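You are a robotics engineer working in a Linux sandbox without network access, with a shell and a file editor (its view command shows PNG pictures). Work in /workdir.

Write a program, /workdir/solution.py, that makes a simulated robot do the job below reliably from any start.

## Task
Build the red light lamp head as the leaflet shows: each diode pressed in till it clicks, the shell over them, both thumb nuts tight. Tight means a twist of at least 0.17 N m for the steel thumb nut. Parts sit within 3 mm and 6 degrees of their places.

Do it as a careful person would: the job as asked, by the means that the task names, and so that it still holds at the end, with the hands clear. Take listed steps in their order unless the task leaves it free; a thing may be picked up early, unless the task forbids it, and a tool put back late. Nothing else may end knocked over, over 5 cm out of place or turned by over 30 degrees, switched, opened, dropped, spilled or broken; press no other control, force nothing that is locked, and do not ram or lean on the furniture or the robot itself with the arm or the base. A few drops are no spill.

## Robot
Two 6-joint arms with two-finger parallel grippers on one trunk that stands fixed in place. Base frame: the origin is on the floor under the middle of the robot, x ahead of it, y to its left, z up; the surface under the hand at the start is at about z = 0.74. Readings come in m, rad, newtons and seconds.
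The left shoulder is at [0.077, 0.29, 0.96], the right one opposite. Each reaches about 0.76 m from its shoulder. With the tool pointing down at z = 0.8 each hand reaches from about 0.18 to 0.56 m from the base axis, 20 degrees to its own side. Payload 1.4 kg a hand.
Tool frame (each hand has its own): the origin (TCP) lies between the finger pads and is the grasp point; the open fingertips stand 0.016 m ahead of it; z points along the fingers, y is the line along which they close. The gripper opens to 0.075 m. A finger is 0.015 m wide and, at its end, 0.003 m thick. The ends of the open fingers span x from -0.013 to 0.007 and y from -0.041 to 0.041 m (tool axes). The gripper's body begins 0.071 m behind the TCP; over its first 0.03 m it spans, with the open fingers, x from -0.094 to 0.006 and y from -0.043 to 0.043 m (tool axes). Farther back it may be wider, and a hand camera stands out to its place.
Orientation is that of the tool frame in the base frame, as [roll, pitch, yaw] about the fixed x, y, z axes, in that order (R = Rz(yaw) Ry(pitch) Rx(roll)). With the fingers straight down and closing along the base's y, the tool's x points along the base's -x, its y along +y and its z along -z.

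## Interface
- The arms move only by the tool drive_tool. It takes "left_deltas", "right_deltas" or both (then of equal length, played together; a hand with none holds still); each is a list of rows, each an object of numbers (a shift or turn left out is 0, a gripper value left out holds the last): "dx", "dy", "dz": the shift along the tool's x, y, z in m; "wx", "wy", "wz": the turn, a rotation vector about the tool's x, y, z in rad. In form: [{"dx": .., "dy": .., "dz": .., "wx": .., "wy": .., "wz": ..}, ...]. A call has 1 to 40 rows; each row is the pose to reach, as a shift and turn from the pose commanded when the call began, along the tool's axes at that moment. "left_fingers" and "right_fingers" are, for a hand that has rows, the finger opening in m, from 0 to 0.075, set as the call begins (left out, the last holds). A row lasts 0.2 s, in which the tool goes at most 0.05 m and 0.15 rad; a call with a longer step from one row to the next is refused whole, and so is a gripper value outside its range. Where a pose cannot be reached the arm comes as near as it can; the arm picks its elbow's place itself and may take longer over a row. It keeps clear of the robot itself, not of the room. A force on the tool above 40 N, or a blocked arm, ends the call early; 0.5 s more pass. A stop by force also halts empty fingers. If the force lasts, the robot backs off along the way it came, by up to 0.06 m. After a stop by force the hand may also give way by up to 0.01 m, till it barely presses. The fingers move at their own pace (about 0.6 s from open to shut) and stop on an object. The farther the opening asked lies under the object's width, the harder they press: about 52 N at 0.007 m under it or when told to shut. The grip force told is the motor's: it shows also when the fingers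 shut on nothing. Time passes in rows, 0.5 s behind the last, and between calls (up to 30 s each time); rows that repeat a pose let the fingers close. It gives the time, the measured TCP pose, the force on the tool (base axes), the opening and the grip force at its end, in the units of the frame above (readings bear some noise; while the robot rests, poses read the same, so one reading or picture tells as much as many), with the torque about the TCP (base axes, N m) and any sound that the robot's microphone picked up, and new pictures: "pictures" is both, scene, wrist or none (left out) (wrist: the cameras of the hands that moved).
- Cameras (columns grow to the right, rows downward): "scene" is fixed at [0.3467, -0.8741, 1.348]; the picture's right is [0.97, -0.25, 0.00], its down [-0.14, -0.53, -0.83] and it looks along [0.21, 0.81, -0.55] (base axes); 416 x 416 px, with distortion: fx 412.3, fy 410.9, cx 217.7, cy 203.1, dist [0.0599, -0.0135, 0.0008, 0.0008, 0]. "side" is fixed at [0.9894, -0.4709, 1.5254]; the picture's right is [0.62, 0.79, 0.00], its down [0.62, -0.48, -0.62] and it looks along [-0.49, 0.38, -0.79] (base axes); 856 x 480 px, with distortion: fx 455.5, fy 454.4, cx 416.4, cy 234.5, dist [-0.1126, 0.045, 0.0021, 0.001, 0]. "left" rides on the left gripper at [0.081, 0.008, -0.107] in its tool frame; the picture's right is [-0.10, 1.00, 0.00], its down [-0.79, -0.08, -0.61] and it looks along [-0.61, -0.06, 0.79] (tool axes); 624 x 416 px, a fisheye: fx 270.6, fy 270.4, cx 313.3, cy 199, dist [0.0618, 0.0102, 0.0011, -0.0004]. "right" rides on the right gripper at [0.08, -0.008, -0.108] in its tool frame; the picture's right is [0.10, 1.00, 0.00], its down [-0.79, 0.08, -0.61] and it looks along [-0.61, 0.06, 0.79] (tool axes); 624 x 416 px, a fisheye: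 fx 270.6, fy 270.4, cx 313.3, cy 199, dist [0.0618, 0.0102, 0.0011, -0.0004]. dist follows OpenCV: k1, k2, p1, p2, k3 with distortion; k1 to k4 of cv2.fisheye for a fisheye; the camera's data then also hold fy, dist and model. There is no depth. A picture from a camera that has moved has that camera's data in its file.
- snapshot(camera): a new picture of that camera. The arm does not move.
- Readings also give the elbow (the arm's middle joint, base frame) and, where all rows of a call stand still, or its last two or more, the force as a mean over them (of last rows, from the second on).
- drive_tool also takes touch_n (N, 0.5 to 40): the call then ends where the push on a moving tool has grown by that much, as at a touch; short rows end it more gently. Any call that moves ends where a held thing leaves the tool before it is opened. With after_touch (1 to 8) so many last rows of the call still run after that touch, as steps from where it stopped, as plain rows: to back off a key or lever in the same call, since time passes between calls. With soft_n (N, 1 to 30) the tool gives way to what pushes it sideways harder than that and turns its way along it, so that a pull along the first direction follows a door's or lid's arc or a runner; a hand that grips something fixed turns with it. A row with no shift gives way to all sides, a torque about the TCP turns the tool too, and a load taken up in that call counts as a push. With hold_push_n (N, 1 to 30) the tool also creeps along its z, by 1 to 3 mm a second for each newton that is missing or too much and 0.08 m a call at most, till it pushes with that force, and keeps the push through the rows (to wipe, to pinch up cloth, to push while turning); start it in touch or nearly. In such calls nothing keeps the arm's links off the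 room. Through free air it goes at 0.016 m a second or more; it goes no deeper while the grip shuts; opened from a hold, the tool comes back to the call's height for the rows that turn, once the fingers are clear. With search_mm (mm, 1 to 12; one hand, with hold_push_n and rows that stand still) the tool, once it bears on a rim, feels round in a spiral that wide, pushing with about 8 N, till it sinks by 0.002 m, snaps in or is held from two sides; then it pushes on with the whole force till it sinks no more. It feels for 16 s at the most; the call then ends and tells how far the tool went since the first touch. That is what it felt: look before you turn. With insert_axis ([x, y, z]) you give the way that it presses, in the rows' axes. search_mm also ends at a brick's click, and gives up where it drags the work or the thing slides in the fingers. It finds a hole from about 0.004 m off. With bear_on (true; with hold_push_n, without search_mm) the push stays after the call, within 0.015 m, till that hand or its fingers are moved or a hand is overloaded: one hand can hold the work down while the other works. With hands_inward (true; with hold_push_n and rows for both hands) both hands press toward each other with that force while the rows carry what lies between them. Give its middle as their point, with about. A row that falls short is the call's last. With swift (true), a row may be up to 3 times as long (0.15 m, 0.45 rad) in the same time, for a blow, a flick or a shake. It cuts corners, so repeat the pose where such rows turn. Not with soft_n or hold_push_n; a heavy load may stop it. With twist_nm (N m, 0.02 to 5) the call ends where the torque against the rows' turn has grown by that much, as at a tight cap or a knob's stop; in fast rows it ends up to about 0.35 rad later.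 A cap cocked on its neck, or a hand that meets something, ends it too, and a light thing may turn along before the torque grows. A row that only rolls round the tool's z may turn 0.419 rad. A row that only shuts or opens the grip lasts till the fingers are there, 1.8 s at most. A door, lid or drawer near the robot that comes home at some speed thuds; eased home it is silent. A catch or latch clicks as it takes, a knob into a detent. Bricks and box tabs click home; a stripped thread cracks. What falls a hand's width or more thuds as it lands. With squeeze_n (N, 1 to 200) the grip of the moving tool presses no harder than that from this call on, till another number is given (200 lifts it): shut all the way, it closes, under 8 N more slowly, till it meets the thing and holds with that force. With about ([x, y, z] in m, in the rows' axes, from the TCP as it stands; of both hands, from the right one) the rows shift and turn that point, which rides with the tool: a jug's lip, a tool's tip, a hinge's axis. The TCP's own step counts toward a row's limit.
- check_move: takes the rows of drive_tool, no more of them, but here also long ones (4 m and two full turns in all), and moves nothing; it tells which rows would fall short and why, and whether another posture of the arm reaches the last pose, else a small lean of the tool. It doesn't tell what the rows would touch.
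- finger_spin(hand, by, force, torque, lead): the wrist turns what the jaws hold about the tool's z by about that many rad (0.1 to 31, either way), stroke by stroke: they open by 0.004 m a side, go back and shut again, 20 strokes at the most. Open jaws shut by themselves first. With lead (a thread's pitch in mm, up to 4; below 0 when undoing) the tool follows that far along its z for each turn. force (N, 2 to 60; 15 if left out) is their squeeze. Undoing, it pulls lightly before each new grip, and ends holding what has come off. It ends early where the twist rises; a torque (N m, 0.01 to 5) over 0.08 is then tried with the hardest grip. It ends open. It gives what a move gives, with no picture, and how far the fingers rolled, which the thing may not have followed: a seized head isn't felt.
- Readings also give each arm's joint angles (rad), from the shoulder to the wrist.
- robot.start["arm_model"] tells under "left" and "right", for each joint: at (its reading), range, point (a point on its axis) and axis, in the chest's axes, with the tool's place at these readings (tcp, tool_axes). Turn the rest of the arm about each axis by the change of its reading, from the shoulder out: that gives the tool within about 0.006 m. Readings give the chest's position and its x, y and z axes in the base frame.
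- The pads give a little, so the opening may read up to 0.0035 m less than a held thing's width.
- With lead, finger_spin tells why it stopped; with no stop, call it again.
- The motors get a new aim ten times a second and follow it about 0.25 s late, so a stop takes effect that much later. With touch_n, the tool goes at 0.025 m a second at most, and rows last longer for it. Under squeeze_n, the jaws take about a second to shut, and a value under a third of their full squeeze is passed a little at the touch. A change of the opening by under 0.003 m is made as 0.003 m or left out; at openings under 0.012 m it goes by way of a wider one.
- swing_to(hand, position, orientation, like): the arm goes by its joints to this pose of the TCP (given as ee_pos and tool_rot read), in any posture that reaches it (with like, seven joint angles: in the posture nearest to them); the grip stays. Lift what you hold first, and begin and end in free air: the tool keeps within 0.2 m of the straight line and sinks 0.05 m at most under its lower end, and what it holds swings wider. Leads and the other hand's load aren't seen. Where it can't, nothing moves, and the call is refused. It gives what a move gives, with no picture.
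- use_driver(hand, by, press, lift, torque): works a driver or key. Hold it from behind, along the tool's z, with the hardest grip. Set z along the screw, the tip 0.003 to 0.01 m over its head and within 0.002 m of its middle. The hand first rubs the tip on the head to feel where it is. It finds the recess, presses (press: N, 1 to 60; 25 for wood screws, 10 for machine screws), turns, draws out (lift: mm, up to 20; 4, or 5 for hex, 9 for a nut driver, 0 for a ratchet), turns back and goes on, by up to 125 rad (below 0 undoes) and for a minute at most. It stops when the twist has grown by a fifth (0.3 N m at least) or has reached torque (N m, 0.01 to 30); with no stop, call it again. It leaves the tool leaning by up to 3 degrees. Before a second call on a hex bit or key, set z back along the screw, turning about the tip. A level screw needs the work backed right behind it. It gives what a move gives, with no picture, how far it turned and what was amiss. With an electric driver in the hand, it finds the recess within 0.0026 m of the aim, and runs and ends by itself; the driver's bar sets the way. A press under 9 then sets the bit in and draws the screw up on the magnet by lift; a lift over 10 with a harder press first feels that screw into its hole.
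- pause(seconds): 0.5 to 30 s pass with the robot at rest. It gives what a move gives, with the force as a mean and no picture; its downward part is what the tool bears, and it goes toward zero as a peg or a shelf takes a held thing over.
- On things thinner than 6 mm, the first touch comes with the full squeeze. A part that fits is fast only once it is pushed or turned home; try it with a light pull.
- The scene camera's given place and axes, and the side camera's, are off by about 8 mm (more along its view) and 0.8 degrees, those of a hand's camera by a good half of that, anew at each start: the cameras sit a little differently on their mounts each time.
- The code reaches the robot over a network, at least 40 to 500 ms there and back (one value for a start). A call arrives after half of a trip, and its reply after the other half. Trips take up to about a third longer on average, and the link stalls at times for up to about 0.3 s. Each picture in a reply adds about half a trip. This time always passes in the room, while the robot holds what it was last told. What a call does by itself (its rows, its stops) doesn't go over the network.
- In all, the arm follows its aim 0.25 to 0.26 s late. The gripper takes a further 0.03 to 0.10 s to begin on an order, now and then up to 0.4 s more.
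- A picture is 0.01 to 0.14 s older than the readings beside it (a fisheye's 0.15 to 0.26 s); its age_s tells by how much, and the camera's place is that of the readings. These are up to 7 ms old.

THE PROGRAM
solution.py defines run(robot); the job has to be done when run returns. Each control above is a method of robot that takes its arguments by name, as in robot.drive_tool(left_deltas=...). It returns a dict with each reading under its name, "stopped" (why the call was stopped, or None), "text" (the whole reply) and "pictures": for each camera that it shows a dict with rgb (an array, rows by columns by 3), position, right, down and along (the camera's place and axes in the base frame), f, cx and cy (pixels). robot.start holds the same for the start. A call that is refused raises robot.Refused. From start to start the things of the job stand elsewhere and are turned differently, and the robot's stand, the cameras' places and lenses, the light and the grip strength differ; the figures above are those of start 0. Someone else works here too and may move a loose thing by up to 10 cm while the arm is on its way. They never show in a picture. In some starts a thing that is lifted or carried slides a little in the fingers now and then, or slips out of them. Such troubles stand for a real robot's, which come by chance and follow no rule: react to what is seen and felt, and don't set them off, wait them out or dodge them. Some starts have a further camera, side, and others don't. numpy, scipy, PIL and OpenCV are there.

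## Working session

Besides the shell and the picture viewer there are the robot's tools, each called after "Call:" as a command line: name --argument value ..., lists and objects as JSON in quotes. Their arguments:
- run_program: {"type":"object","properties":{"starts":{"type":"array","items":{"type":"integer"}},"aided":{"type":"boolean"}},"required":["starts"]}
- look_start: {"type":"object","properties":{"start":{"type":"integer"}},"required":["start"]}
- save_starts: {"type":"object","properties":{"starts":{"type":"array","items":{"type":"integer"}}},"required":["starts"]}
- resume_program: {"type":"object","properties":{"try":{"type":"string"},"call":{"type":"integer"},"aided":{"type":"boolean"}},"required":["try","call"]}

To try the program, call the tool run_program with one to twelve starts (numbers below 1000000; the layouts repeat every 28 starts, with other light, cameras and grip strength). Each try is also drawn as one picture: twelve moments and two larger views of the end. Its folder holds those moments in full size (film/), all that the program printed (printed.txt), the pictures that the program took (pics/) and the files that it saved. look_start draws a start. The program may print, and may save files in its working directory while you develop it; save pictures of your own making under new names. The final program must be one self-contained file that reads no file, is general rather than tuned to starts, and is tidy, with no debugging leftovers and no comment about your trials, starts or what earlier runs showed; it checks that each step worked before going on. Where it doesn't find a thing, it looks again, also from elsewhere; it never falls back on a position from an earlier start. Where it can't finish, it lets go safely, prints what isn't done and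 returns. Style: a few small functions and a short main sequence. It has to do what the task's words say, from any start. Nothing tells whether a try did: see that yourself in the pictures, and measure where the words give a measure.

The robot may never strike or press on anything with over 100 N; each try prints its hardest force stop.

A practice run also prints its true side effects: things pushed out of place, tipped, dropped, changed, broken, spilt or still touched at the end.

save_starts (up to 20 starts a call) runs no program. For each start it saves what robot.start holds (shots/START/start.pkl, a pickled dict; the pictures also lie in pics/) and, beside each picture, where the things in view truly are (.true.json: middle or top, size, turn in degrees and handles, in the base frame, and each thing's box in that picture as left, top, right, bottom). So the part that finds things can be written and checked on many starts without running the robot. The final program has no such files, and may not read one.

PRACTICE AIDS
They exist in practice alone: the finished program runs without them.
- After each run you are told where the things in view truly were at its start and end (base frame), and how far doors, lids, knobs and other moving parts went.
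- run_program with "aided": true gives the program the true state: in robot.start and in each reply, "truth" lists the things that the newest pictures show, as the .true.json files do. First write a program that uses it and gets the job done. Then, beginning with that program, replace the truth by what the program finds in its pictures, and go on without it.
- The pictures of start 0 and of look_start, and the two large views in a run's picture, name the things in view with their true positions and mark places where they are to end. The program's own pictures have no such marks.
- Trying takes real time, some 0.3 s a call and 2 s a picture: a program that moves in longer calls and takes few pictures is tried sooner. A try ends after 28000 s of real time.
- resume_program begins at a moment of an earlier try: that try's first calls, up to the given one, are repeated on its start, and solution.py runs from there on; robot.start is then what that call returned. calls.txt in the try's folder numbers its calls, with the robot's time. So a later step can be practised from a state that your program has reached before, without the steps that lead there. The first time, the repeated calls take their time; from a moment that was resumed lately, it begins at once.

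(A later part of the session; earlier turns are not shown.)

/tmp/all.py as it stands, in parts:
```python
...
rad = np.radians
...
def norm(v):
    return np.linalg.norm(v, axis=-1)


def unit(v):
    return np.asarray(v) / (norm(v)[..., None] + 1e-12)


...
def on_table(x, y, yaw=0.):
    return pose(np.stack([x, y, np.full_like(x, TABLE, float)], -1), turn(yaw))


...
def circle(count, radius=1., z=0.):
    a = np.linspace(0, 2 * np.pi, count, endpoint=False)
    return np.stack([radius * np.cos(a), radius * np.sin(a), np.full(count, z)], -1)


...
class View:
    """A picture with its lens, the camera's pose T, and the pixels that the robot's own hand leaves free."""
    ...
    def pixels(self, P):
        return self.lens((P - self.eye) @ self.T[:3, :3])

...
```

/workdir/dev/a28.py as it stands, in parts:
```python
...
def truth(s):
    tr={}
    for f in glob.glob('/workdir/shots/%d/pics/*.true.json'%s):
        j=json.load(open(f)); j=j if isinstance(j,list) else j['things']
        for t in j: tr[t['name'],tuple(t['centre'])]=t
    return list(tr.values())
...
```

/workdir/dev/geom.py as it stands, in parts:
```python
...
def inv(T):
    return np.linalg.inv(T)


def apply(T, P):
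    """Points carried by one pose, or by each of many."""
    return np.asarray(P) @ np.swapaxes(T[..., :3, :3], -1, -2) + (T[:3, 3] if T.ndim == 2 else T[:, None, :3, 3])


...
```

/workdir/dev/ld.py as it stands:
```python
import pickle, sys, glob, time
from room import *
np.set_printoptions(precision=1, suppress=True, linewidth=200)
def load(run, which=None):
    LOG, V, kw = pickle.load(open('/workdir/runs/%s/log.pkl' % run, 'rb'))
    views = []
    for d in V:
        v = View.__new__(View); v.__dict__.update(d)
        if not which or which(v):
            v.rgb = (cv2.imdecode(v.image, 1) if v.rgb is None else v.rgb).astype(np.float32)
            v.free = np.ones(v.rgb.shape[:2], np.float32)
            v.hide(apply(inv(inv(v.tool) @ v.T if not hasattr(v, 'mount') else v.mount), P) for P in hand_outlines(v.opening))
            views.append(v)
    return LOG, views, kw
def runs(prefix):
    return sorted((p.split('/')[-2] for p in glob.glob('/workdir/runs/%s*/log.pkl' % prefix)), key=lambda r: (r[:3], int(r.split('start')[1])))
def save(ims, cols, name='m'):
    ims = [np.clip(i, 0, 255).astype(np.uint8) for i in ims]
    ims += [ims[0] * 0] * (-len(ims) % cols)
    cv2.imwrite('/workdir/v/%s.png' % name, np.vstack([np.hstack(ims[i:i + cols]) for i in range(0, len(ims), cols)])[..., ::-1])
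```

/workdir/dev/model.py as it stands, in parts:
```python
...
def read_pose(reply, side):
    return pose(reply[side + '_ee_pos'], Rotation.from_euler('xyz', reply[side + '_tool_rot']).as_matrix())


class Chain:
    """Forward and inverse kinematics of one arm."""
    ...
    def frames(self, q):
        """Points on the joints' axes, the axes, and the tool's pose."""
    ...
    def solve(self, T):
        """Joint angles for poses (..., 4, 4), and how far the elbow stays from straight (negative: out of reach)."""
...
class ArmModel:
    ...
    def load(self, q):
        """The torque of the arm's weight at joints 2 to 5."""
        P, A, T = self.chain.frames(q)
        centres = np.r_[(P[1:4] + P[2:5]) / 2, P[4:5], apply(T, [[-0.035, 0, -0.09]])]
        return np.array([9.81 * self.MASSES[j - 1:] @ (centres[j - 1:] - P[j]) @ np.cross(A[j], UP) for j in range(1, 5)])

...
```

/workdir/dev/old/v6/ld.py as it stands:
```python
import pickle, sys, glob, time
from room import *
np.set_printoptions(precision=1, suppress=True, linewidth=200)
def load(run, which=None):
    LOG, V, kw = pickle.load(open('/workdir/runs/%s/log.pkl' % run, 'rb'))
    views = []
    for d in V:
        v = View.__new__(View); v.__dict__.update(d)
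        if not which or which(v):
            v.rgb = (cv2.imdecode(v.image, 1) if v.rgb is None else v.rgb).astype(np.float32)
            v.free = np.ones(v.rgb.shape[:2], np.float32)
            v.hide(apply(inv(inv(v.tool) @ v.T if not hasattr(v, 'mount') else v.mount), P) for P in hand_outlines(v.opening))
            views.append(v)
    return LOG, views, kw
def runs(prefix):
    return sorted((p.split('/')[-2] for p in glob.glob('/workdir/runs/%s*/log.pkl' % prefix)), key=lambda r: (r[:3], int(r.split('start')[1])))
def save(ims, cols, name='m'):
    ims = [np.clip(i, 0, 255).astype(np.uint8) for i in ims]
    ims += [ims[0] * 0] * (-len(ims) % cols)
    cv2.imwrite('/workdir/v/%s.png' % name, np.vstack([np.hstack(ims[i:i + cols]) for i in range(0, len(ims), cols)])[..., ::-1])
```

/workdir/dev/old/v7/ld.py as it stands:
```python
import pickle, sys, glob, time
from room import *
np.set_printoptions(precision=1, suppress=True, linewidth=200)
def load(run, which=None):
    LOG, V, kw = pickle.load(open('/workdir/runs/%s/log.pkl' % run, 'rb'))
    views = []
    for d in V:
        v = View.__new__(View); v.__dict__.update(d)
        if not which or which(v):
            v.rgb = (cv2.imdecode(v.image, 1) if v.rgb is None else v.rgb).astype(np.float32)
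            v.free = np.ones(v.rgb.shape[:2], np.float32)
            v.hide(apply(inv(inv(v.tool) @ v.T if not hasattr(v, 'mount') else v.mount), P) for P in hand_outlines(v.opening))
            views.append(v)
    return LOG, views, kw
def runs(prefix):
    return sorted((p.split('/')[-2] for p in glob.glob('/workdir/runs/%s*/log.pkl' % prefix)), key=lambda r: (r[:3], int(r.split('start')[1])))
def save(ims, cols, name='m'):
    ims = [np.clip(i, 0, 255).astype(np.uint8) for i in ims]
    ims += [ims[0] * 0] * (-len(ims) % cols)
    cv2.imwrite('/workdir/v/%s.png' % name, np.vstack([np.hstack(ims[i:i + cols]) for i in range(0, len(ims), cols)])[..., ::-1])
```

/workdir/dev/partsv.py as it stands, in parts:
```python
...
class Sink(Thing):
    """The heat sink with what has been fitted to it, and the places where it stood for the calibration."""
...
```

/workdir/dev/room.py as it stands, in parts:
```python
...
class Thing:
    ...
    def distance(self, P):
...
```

View /workdir/start0/pics/000_side.png

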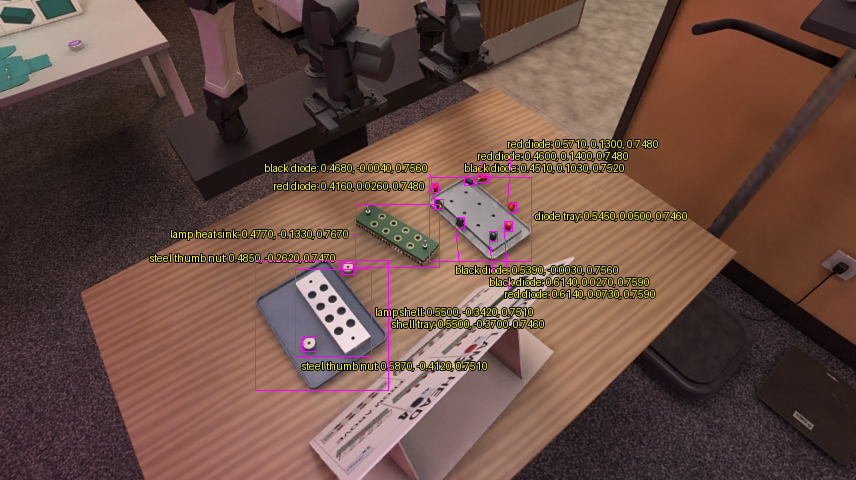

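```bash
cd /workdir/dev; cat > a31.py <<'E'
from ld import *
from model import *
st=pickle.load(open('/workdir/shots/0/start.pkl','rb'))
ch={s:Chain(st,s) for s in ('left','right')}
rows=pickle.load(open('/tmp/rows.pkl','rb'))
out=[]
for run,t,tag,side,q in rows:
    P,A,T=ch[side].frames(q)
    out.append((run,t,tag,side,np.degrees(q),P[2]*1e3,P[3]*1e3,P[4]*1e3,T[:3,3]*1e3))
def show(key,n=14):
    seen=set()
    for o in sorted(out,key=key):
        k=(o[0],int(o[1]/20))
        if k in seen: continue
        seen.add(k); print(o[0],'%.0f'%o[1],o[2],o[3][0],o[4].round(),'el',o[5].round(),'wr',o[6].round(),'hub',o[7].round(),'tcp',o[8].round())
        if len(seen)>=n: break
    print()
show(lambda o:o[7][2]+ (1e3 if o[7][0]>300 else 0))
show(lambda o:o[6][2]+ (1e3 if o[6][0]>320 else 0))
show(lambda o:norm(o[5]*[1,1,1]-[100,0,1080]) if o[3]=='left' else 1e9)
E
python3 a31.py; ls /workdir/runs/035_start35/film; cat /workdir/runs/035_start35/calls.txt | awk '$0 ~ /30[0-9]\.[0-9]/' | cut -c1-150 | head
```

```text
035_start36 399 d3 l [ 57.  47. 114.  43. 126. -56.] el [ 175.  122. 1141.] wr [248.   7. 929.] hub [232.  32. 862.] tcp [302. 158. 767.]
035_start36 401 d3 l [ 57.  47. 114.  43. 126. -56.] el [ 175.  122. 1141.] wr [248.   7. 929.] hub [232.  32. 862.] tcp [302. 158. 767.]
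035_start47 604 d7 l [ 63.  50. 105.  42. 128. -65.] el [ 160.  101. 1129.] wr [230. -40. 933.] hub [221. -21. 862.] tcp [318.  83. 765.]
032_start1 602 d7 l [ 12.  34. 146. -10.  50. 103.] el [ 223.  265. 1180.] wr [281. 253. 935.] hub [294. 250. 862.] tcp [292. 108. 765.]
035_start35 936 d5 l [ 63.  50. 106.  41. 124. -66.] el [ 162.  104. 1131.] wr [233. -35. 933.] hub [224. -16. 862.] tcp [313.  87. 757.]
035_start35 635 d7 l [ 62.  54. 100.  60. 113. -35.] el [ 171.   96. 1117.] wr [249. -48. 925.] hub [230. -13. 863.] tcp [255. 124. 763.]
035_start31 655 d2 l [ 64.  50. 105.  40. 127. -64.] el [ 158.  101. 1130.] wr [228. -42. 935.] hub [220. -26. 863.] tcp [318.  73. 763.]
035_start31 889 d6 l [ 64.  50. 104.  41. 128. -64.] el [ 157.  100. 1130.] wr [226. -44. 935.] hub [218. -27. 863.] tcp [318.  74. 766.]
035_start28 412 d3 l [ 62.  45. 116.  30. 126. -70.] el [ 155.  118. 1148.] wr [218.  -3. 936.] hub [212.   9. 863.] tcp [312. 101. 758.]
034_start14 1216 d6 l [ 61.  50. 106.  49. 121. -55.] el [ 169.  106. 1130.] wr [245. -29. 931.] hub [230.  -3. 864.] tcp [295. 119. 761.]
035_start31 568 d1 l [ 64.  49. 107.  44. 126. -55.] el [ 158.  104. 1133.] wr [226. -34. 933.] hub [215. -11. 864.] tcp [300. 102. 766.]
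035_start35 709 d1 l [ 63.  50. 106.  42. 124. -66.] el [ 162.  104. 1131.] wr [234. -36. 934.] hub [224. -16. 864.] tcp [313.  88. 760.]
035_start47 962 d6 l [ 63.  49. 106.  40. 126. -66.] el [ 160.  104. 1132.] wr [231. -36. 935.] hub [222. -19. 864.] tcp [316.  82. 761.]
035_start35 311 d0 l [ 59.  56.  94.  64. 115. -36.] el [ 181.   95. 1109.] wr [270. -55. 927.] hub [249. -19. 866.] tcp [275. 122. 771.]

035_start35 635 d7 l [ 62.  54. 100.  60. 113. -35.] el [ 171.   96. 1117.] wr [249. -48. 925.] hub [230. -13. 863.] tcp [255. 124. 763.]
035_start35 311 d0 l [ 59.  56.  94.  64. 115. -36.] el [ 181.   95. 1109.] wr [270. -55. 927.] hub [249. -19. 866.] tcp [275. 122. 771.]
035_start36 399 d3 l [ 57.  47. 114.  43. 126. -56.] el [ 175.  122. 1141.] wr [248.   7. 929.] hub [232.  32. 862.] tcp [302. 158. 767.]
035_start36 401 d3 l [ 57.  47. 114.  43. 126. -56.] el [ 175.  122. 1141.] wr [248.   7. 929.] hub [232.  32. 862.] tcp [302. 158. 767.]
034_start14 1216 d6 l [ 61.  50. 106.  49. 121. -55.] el [ 169.  106. 1130.] wr [245. -29. 931.] hub [230.  -3. 864.] tcp [295. 119. 761.]
035_start47 604 d7 l [ 63.  50. 105.  42. 128. -65.] el [ 160.  101. 1129.] wr [230. -40. 933.] hub [221. -21. 862.] tcp [318.  83. 765.]
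035_start35 936 d5 l [ 63.  50. 106.  41. 124. -66.] el [ 162.  104. 1131.] wr [233. -35. 933.] hub [224. -16. 862.] tcp [313.  87. 757.]
035_start31 568 d1 l [ 64.  49. 107.  44. 126. -55.] el [ 158.  104. 1133.] wr [226. -34. 933.] hub [215. -11. 864.] tcp [300. 102. 766.]
035_start35 709 d1 l [ 63.  50. 106.  42. 124. -66.] el [ 162.  104. 1131.] wr [234. -36. 934.] hub [224. -16. 864.] tcp [313.  88. 760.]
032_start1 602 d7 l [ 12.  34. 146. -10.  50. 103.] el [ 223.  265. 1180.] wr [281. 253. 935.] hub [294. 250. 862.] tcp [292. 108. 765.]
035_start31 889 d6 l [ 64.  50. 104.  41. 128. -64.] el [ 157.  100. 1130.] wr [226. -44. 935.] hub [218. -27. 863.] tcp [318.  74. 766.]
035_start31 655 d2 l [ 64.  50. 105.  40. 127. -64.] el [ 158.  101. 1130.] wr [228. -42. 935.] hub [220. -26. 863.] tcp [318.  73. 763.]
035_start47 962 d6 l [ 63.  49. 106.  40. 126. -66.] el [ 160.  104. 1132.] wr [231. -36. 935.] hub [222. -19. 864.] tcp [316.  82. 761.]
035_start28 412 d3 l [ 62.  45. 116.  30. 126. -70.] el [ 155.  118. 1148.] wr [218.  -3. 936.] hub [212.   9. 863.] tcp [312. 101. 758.]

032_start2 21 cal l [ 68.  58.  60.  78. 136. -73.] el [ 150.   75. 1102.] wr [ 241. -152. 1040.] hub [ 233. -133.  969.] tcp [358. -44. 891.]
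035_start36 22 cal l [  72.   54.   67.   43.  133. -101.] el [ 132.   79. 1117.] wr [ 207. -150. 1042.] hub [ 213. -169.  971.] tcp [ 362. -155.  885.]
035_start35 18 cal l [ 66.  59.  58.  82. 119. -38.] el [ 161.   76. 1096.] wr [ 261. -149. 1039.] hub [ 252. -127.  969.] tcp [317. -17. 854.]
032_start1 152 recal l [ 77.  49.  58.  76. 111. -78.] el [ 108.   87. 1134.] wr [ 163. -159. 1122.] hub [ 162. -156. 1048.] tcp [ 256. -121.  908.]
032_start4 164 recal l [ 77.  49.  58.  73. 109. -78.] el [ 107.   87. 1135.] wr [ 162. -159. 1124.] hub [ 162. -159. 1050.] tcp [ 253. -131.  907.]
035_start28 16 cal l [  70.   51.   72.   40.  133. -102.] el [ 136.   88. 1125.] wr [ 217. -137. 1043.] hub [ 224. -157.  972.] tcp [ 373. -141.  887.]
032_start5 349 d0 l [ 67.  54.  69.  53.  90. -37.] el [ 152.   87. 1116.] wr [ 247. -133. 1036.] hub [ 250. -139.  963.] tcp [ 264. -109.  794.]
035_start31 158 recal l [ 69.  52.  57.  62. 107. -72.] el [ 143.   89. 1124.] wr [ 235. -145. 1101.] hub [ 239. -156. 1028.] tcp [ 325. -133.  881.]
035_start28 773 d1 l [ 66.  54.  71.  54.  90. -40.] el [ 154.   88. 1117.] wr [ 250. -127. 1027.] hub [ 251. -129.  953.] tcp [264. -89. 786.]
035_start47 14 cal l [  67.   52.   71.   50.  132. -105.] el [ 149.   90. 1122.] wr [ 241. -129. 1036.] hub [ 244. -136.  963.] tcp [ 384. -101.  869.]
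032_start1 746 d1 l [ 68.  51.  75.  52.  90. -39.] el [ 145.   92. 1126.] wr [ 233. -124. 1030.] hub [ 234. -126.  956.] tcp [247. -88. 789.]
032_start5 340 d0 l [ 66.  52.  69.  54.  89. -37.] el [ 151.   92. 1124.] wr [ 247. -130. 1050.] hub [ 250. -136.  977.] tcp [ 265. -109.  808.]
034_start5 373 d0 l [62. 58. 62. 57. 90. 18.] el [ 174.   85. 1100.] wr [ 288. -129. 1029.] hub [ 290. -132.  955.] tcp [ 261. -110.  787.]
034_start14 1023 d1 l [ 64.  54.  71.  58.  89. -42.] el [ 162.   91. 1116.] wr [ 265. -121. 1027.] hub [ 264. -118.  953.] tcp [269. -72. 788.]

00_0s.png
01_49s.png
02_118s.png
03_187s.png
04_297s.png
05_464s.png
06_711s.png
07_879s.png
08_1100s.png
09_1368s.png
10_1779s.png
11_2077s.png
150 300.1 s drive_tool
151 301.8 s drive_tool
152 305.8 s drive_tool
153 307.1 s drive_tool
154 309.1 s drive_tool
672 1302.2 s drive_tool
673 1304.3 s drive_tool
674 1305.6 s drive_tool
675 1306.9 s drive_tool
```

```bash
cd /workdir/dev; cat > a32.py <<'E'
from ld import *
from model import *
ims=[]
for s in (0,3):
  st=pickle.load(open('/workdir/shots/%d/start.pkl'%s,'rb'))
  for cam in ('side','scene'):
    if cam not in st['pictures']: continue
    v=View(st['pictures'][cam]); im=np.clip(v.rgb*2.0,0,255).astype(np.uint8); K=4
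    im=cv2.resize(im,None,fx=K,fy=K,interpolation=cv2.INTER_CUBIC)
    for side in ('left','right'):
        ch=Chain(st,side); q=ch.solve(read_pose(st,side))[0]; P,A,T=ch.frames(q)
        px=lambda X:((v.pixels(np.array(X))+.5)*K).astype(np.int32)
        cv2.polylines(im,[px(np.r_[P[:5],[T[:3,3]]])],False,(0,255,0),1)
        ax=A[4]*ch.sign; e1=unit(P[3]-P[4]); e2=np.cross(ax,e1)
        for d,c in ((.03,(255,255,0)),(.06,(0,255,255)),(.09,(255,0,255))):
            C=circle(24,.03); cv2.polylines(im,[px(P[4]+ax*d+C[:,:1]*e1+C[:,1:2]*e2)],True,c,1)
        if side=='right': c=px([P[4]])[0]
    x0,y0=max(c[0]-400,0),max(c[1]-300,0); crop=im[y0:y0+700,x0:x0+900]; ims.append(cv2.copyMakeBorder(crop,0,700-crop.shape[0],0,900-crop.shape[1],0))
    print(s,cam,c/K)
save(ims[:2],2)
E
python3 a32.py; python3 - <<'E'
import sys; sys.path.insert(0,'/workdir/dev')
from ld import *
for run,ts in (('035_start35',(309,635)),('027_start0',(934,))):
    LOG,V,kw=pickle.load(open('/workdir/runs/%s/log.pkl'%run,'rb'))
    for t in ts:
        for v in sorted(V,key=lambda v:abs(v['clock']-t))[:8]:
            s=[x for x in v['truth'] if x['name'].endswith('sink')]
            if s: print(run,t,v['clock'],s[0]['centre'],s[0]['yaw']); break
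E
```

```text
0 side [335.   47.8]
0 scene [112.2  80.5]
3 side [436.8  18.5]
3 scene [130.8  87.8]
035_start35 309 315.5 [0.317, -0.038, 0.767] -139.0
035_start35 635 641.2 [0.317, -0.038, 0.767] -139.0
027_start0 934 941.5 [0.301, -0.048, 0.767] 50.0
```

View /workdir/v/m.png

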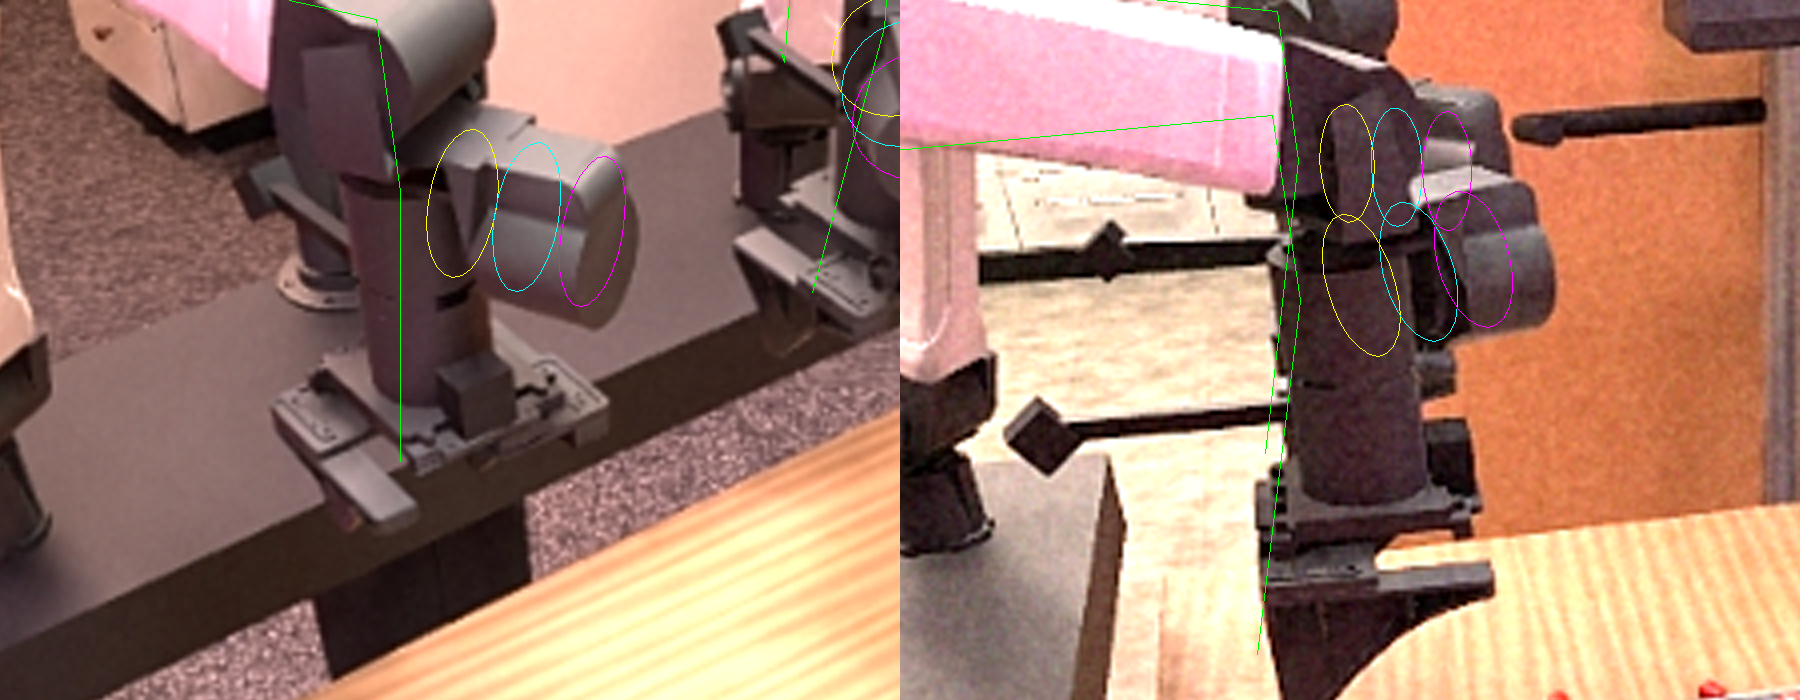

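```bash
cd /workdir/dev; cat > a33.py <<'E'
from ld import *
from model import *
from partsv import Sink
st=pickle.load(open('/workdir/shots/0/start.pkl','rb'))
ch={s:Chain(st,s) for s in ('left','right')}
def housing(c,T):
    q=c.solve(T)[0]; P,A,_=c.frames(q); ax=A[4]*c.sign; e1=unit(P[3]-P[4]); e2=np.cross(ax,e1); C=circle(24,.031)
    return np.concatenate([P[4]+ax*d+C[:,:1]*e1+C[:,1:2]*e2 for d in np.arange(.03,.106,.005)])
res=[]
for run in ['027_start0']+runs('032')+runs('034')+runs('035'):
    LOG,V,kw=pickle.load(open('/workdir/runs/%s/log.pkl'%run,'rb'))
    S=[(v['clock'],x) for v in V for x in v['truth'] or [] if x['name'].endswith('sink')]
    for l in LOG:
        H=housing(ch[l['side']],l['T'])
        if H[:,2].min()<.81:
            s=min(S,key=lambda a:abs(a[0]-l['clock']))[1]; k=Sink(); k.T=on_table(*s['centre'][:2],rad(s['yaw']))
            res.append((k.distance(H).min()*1e3,run,l['clock'],l['tag'],H[H[:,2].argmin()]*1e3))
seen=set()
for r in sorted(res,key=lambda r:r[0]):
    k=(r[1],int(r[2]/20))
    if k not in seen and len(seen)<14: seen.add(k); print('%.1f'%r[0],*r[1:])
E
python3 a33.py
```

```text
-5.9 035_start35 636.5 d7 [256.5 -87.9 782.9]
-5.4 027_start0 934.9 d6 [ 253.4 -108.2  784.7]
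-1.8 035_start35 309.1 d0 [276.5 -89.9 783.4]
4.9 035_start31 567.9 d1 [249.  -87.9 795. ]
11.6 034_start14 1217.6 d6 [267.4 -82.9 795.1]
12.4 027_start0 314.6 d3 [255.5 -89.9 803.7]
14.2 035_start31 889.1 d6 [ 253.  -108.4  802.1]
14.4 035_start31 655.2 d2 [ 255.7 -108.1  803.1]
15.0 035_start28 1627.5 d6 [266.8 -82.6 798. ]
15.2 035_start35 936.3 d5 [ 257.  -107.5  806.6]
15.3 035_start47 603.6 d7 [ 254.1 -109.2  802.5]
15.6 035_start35 709.2 d1 [ 257.1 -107.7  806.9]
18.0 035_start47 962.1 d6 [ 257.  -108.1  807.2]
25.9 035_start36 399.2 d3 [266.4 -47.1 793.4]
```

```bash
cd /workdir/dev; cat > a34.py <<'E'
from a28 import *
for s in range(28):
    tr=truth(s); get=lambda n:[t for t in tr if t['name'].endswith(n)]
    t=get('diode tray')[0]; T=on_table(*t['centre'][:2],rad(t['yaw']+90)); out=[]
    for t in get('diode'):
        l=apply(inv(T),np.array(t['centre']))*1e3
        if (abs(l[:2])<[110,65]).all() and t['tilt']>50: out.append('%s %s tilt %d yaw %d'%(t['name'][0],l,t['tilt'],t['yaw']))
    print(s,len(get('diode')),out)
E
python3 a34.py; cat fit.py geom.py
```

```text
0 8 ['b [-94.  53.  12.] tilt 90 yaw -85', 'b [-77. -54.  16.] tilt 91 yaw -147']
1 8 ['r [-97.  52.  15.] tilt 89 yaw 128', 'b [-19. -54.  12.] tilt 90 yaw -88']
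2 8 ['b [-55. -53.  12.] tilt 90 yaw -92']
3 8 []
4 8 ['r [ 23. -53.  12.] tilt 90 yaw 90']
5 8 ['r [-46. -54.  12.] tilt 90 yaw 93']
6 8 []
7 8 ['r [ 54. -54.  16.] tilt 91 yaw -164', 'r [-37. -54.  16.] tilt 89 yaw 112']
8 8 []
9 8 []
10 8 []
11 8 []
12 8 []
13 8 []
14 8 ['r [-87. -54.  12.] tilt 90 yaw 90']
15 8 []
16 8 ['r [-89.  53.  12.] tilt 90 yaw -89']
17 8 []
18 8 []
19 8 ['r [ -1. -54.  12.] tilt 90 yaw 91', 'r [ 33. -54.  12.] tilt 90 yaw -92']
20 8 []
21 8 []
22 8 ['b [ 37. -54.  12.] tilt 90 yaw 88']
23 8 ['r [-99.  49.  14.] tilt 70 yaw -3']
24 8 ['r [-89. -53.  12.] tilt 90 yaw -95', 'r [-7. 53. 12.] tilt 90 yaw -90']
25 8 ['r [-100.  -50.   15.] tilt 88 yaw 26']
26 8 ['r [ 11. -54.  12.] tilt 90 yaw 86', 'b [-98.  50.  16.] tilt 89 yaw 116', 'b [16. 53. 12.] tilt 90 yaw 91']
27 8 []
from room import *

# ---------------------------------------------------------------- fitting a thing's outline to pictures

# What may change in a fit: shifts along and turns about the base's x, y, z.
FREE, LEVEL, ON_TABLE, UPRIGHT, SLIDING = np.array([(1, 1, 1, 1, 1, 1), (1, 1, 1, 0, 0, 1), (1, 1, 0, 0, 0, 1), (1, 1, 1, 0, 0, 0), (1, 1, 0, 0, 0, 0)])


def outline(view, P, count):
    """Points along the outline of a convex body as the view shows it, their pixels and the outward normals there."""
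    local = (P - view.eye) @ view.T[:3, :3]
    hull = P[cv2.convexHull((local[:, :2] / np.maximum(local[:, 2:], 0.01)).astype(np.float32), returnPoints=False)[:, 0]]
    sides = np.roll(hull, -1, 0) - hull
    ends = np.cumsum(norm(np.cross(sides, unit(hull - view.eye))))
    at = np.interp((np.arange(count) + 0.5) / count * ends[-1], np.r_[0, ends], np.arange(len(ends) + 1))
    k = at.astype(int)
    Q = hull[k] + sides[k] * (at - k)[:, None]
    uv = view.pixels(Q)
    return Q, uv, unit(view.pixels(Q + 0.001 * sides[k]) - uv) @ [[0, -1], [1, 0]]


def find_edges(view, uv, normal, span, shade):
    """How far out from these pixels a shade falls most steeply, and how plainly (0 to 1)."""
    offsets = np.arange(-round(span * 2) - 3, round(span * 2) + 4) / 2
    lines = uv[:, None] + offsets[:, None] * normal[:, None]
    rgb = view.sample(lines)
    inner, outer = (rgb[:, :-5] + rgb[:, 1:-4]) / 2, (rgb[:, 5:] + rgb[:, 4:-1]) / 2
    fall = shade(inner - outer)
    k = peak(fall * np.exp(-0.5 * ((offsets[2:-3] + 0.25) / (span + 1)) ** 2))
    plain = np.take_along_axis(fall / (20 + (inner + outer).mean(-1) / 2), k.round().astype(int)[:, None], 1)[:, 0]
    return offsets[2] + 0.25 + k / 2, np.clip(plain * 2.5, 0, 1) * view.shows(lines).all(1)


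def fit_outline(views, parts, T, free, spans, slides=0):
    """Moves a thing onto its outlines in the views, each of which may have slid by some pixels.

    Each part is a convex body: its points, the shade that is high inside it, and how many edge points to seek.
    The spans tell in mm how far each round seeks the edges. Gives the match (0 to 1), the pose and the slides.
    """
    slides = np.zeros((len(views), 2)) + slides
    prior = np.diag(1 / np.r_[[3.] * 3, [0.15] * 3, [1.2] * slides.size] ** 2)
    for span in spans:
        rows = []
        for k, view in enumerate(views):
            for points, shade, count in parts:
                Q, uv, normal = outline(view, apply(T, points), count)
                found, plain = find_edges(view, uv + slides[k], normal, span * MM * view.f[0] / norm(Q.mean(0) - view.eye), shade)
                slope = np.einsum('inj,nj->ni', view.pixels(Q + 0.01 * MM * np.eye(3)[:, None]) - uv, normal) * 100
                rows.append(np.c_[found + normal @ slides[k], plain, view.shows(uv), np.c_[slope, np.cross(Q - T[:3, 3], slope) / MM] * free,
                                  np.kron(np.eye(len(views))[k], normal)])
        rows = np.vstack(rows)
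        miss, plain, seen, J, left = *rows.T[:3], rows[:, 3:], rows[:, 0]
        for soft in (span, span / 2, 0.6):
            weight = plain / (1 + (left / soft) ** 2)
            x = np.linalg.solve(J.T * weight @ J + prior, J.T * weight @ miss)
            left = miss - J @ x
        T, slides = pose(T[:3, 3] + x[:3] * MM, rot(x[3:6]) @ T[:3, :3]), x[6:].reshape(-1, 2)
    return plain @ np.exp(-(left / 0.8) ** 2) / max(seen.sum(), min(0.7 * len(seen) / len(views), 60)), T, slides


def align(view, parts, T, free=np.zeros(6)):
    """How well a thing shows in a view near its pose, and that pose shifted to just where the view shows it."""
    match, T, slides = fit_outline([view], parts, T, free, (4, 3, 2, 1.5))
    steps = np.diag([1, 1, 0.6]) * MM
    return match, shifted(T, np.linalg.lstsq((view.pixels(T[:3, 3] + steps) - view.pixels(T[:3, 3])).T, slides[0], rcond=None)[0] @ steps)


def track(view, parts, T):
    """Like align, for a large thing that may have slid and turned on the table."""
    starts = T, fit_outline([view], parts, T, ON_TABLE, (10, 7, 5))[1]
    return max((align(view, parts, start, LEVEL) for start in starts), key=lambda f: f[0])
"""Builds the red light lamp head: diodes into the heat sink, the shell over them, both thumb nuts tight."""
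import cv2
import numpy as np
from scipy.spatial.transform import Rotation

rad = np.radians
UP, MM, TABLE = np.array([0., 0., 1.]), 0.001, 0.74


class Stuck(Exception):
    """The job cannot go on."""


# ---------------------------------------------------------------- poses and fitting

def norm(v):
    return np.linalg.norm(v, axis=-1)


def unit(v):
    return np.asarray(v) / (norm(v)[..., None] + 1e-12)


def rot(v):
    v = np.asarray(v, float)
    return cv2.Rodrigues(v)[0] if v.ndim == 1 else Rotation.from_rotvec(v).as_matrix()


def pose(p=(0, 0, 0), R=np.eye(3)):
    T = np.zeros(np.broadcast_shapes(np.shape(p)[:-1], R.shape[:-2]) + (4, 4))
    T[..., :3, :3], T[..., :3, 3], T[..., 3, 3] = R, p, 1
    return T


def inv(T):
    return np.linalg.inv(T)


def apply(T, P):
    """Points carried by one pose, or by each of many."""
    return np.asarray(P) @ np.swapaxes(T[..., :3, :3], -1, -2) + (T[:3, 3] if T.ndim == 2 else T[:, None, :3, 3])


def shifted(T, v):
    return pose(T[..., :3, 3] + v, T[..., :3, :3])


def twist(x):
    return pose(x[:3], rot(x[3:6]))


def untwist(T):
    return np.r_[T[:3, 3], Rotation.from_matrix(T[:3, :3]).as_rotvec()]


def turn(angle):
    return rot(np.multiply.outer(angle, UP))


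def facing(heading, tilt=0.):
    """Tool axes with the camera behind the fingers along the heading; a tilt swings the fingers ahead."""
    return turn(heading) @ rot(np.multiply.outer(tilt, [0, -1, 0])) @ np.diag([-1., 1, -1])


def on_table(x, y, yaw=0.):
    return pose(np.stack([x, y, np.full_like(x, TABLE, float)], -1), turn(yaw))


def yaw_of(T):
    return np.arctan2(T[..., 1, 0], T[..., 0, 0])


def grid(*values):
    """All combinations of the values, as one flat array for each."""
    return [a.ravel() for a in np.meshgrid(*values, indexing='ij')]


def circle(count, radius=1., z=0.):
    a = np.linspace(0, 2 * np.pi, count, endpoint=False)
    return np.stack([radius * np.cos(a), radius * np.sin(a), np.full(count, z)], -1)


def peak(values):
    """Index of the largest value along the last axis, refined between samples."""
    k = np.clip(values.argmax(-1), 1, values.shape[-1] - 2)
    a, b, c = (np.take_along_axis(values, (k + d)[..., None], -1)[..., 0] for d in (-1, 0, 1))
    return k + np.clip(0.5 * (a - c) / np.minimum(a - 2 * b + c, -1e-9), -1, 1)


def gauss_newton(miss, x, steps, soft):
    """Least squares from x; misses beyond soft count less. Gives the solution, the misses and their slopes."""
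    x = np.array(x, float)
    for _ in range(steps):
        r = miss(x)
        w = 1 / np.sqrt(1 + (r / soft) ** 2)
        J = np.stack([(miss(x + 1e-5 * e) - r) / 1e-5 for e in np.eye(len(x))], -1) * w[:, None]
        x -= np.linalg.lstsq(J, r * w, rcond=None)[0]
    return x, miss(x), J
```

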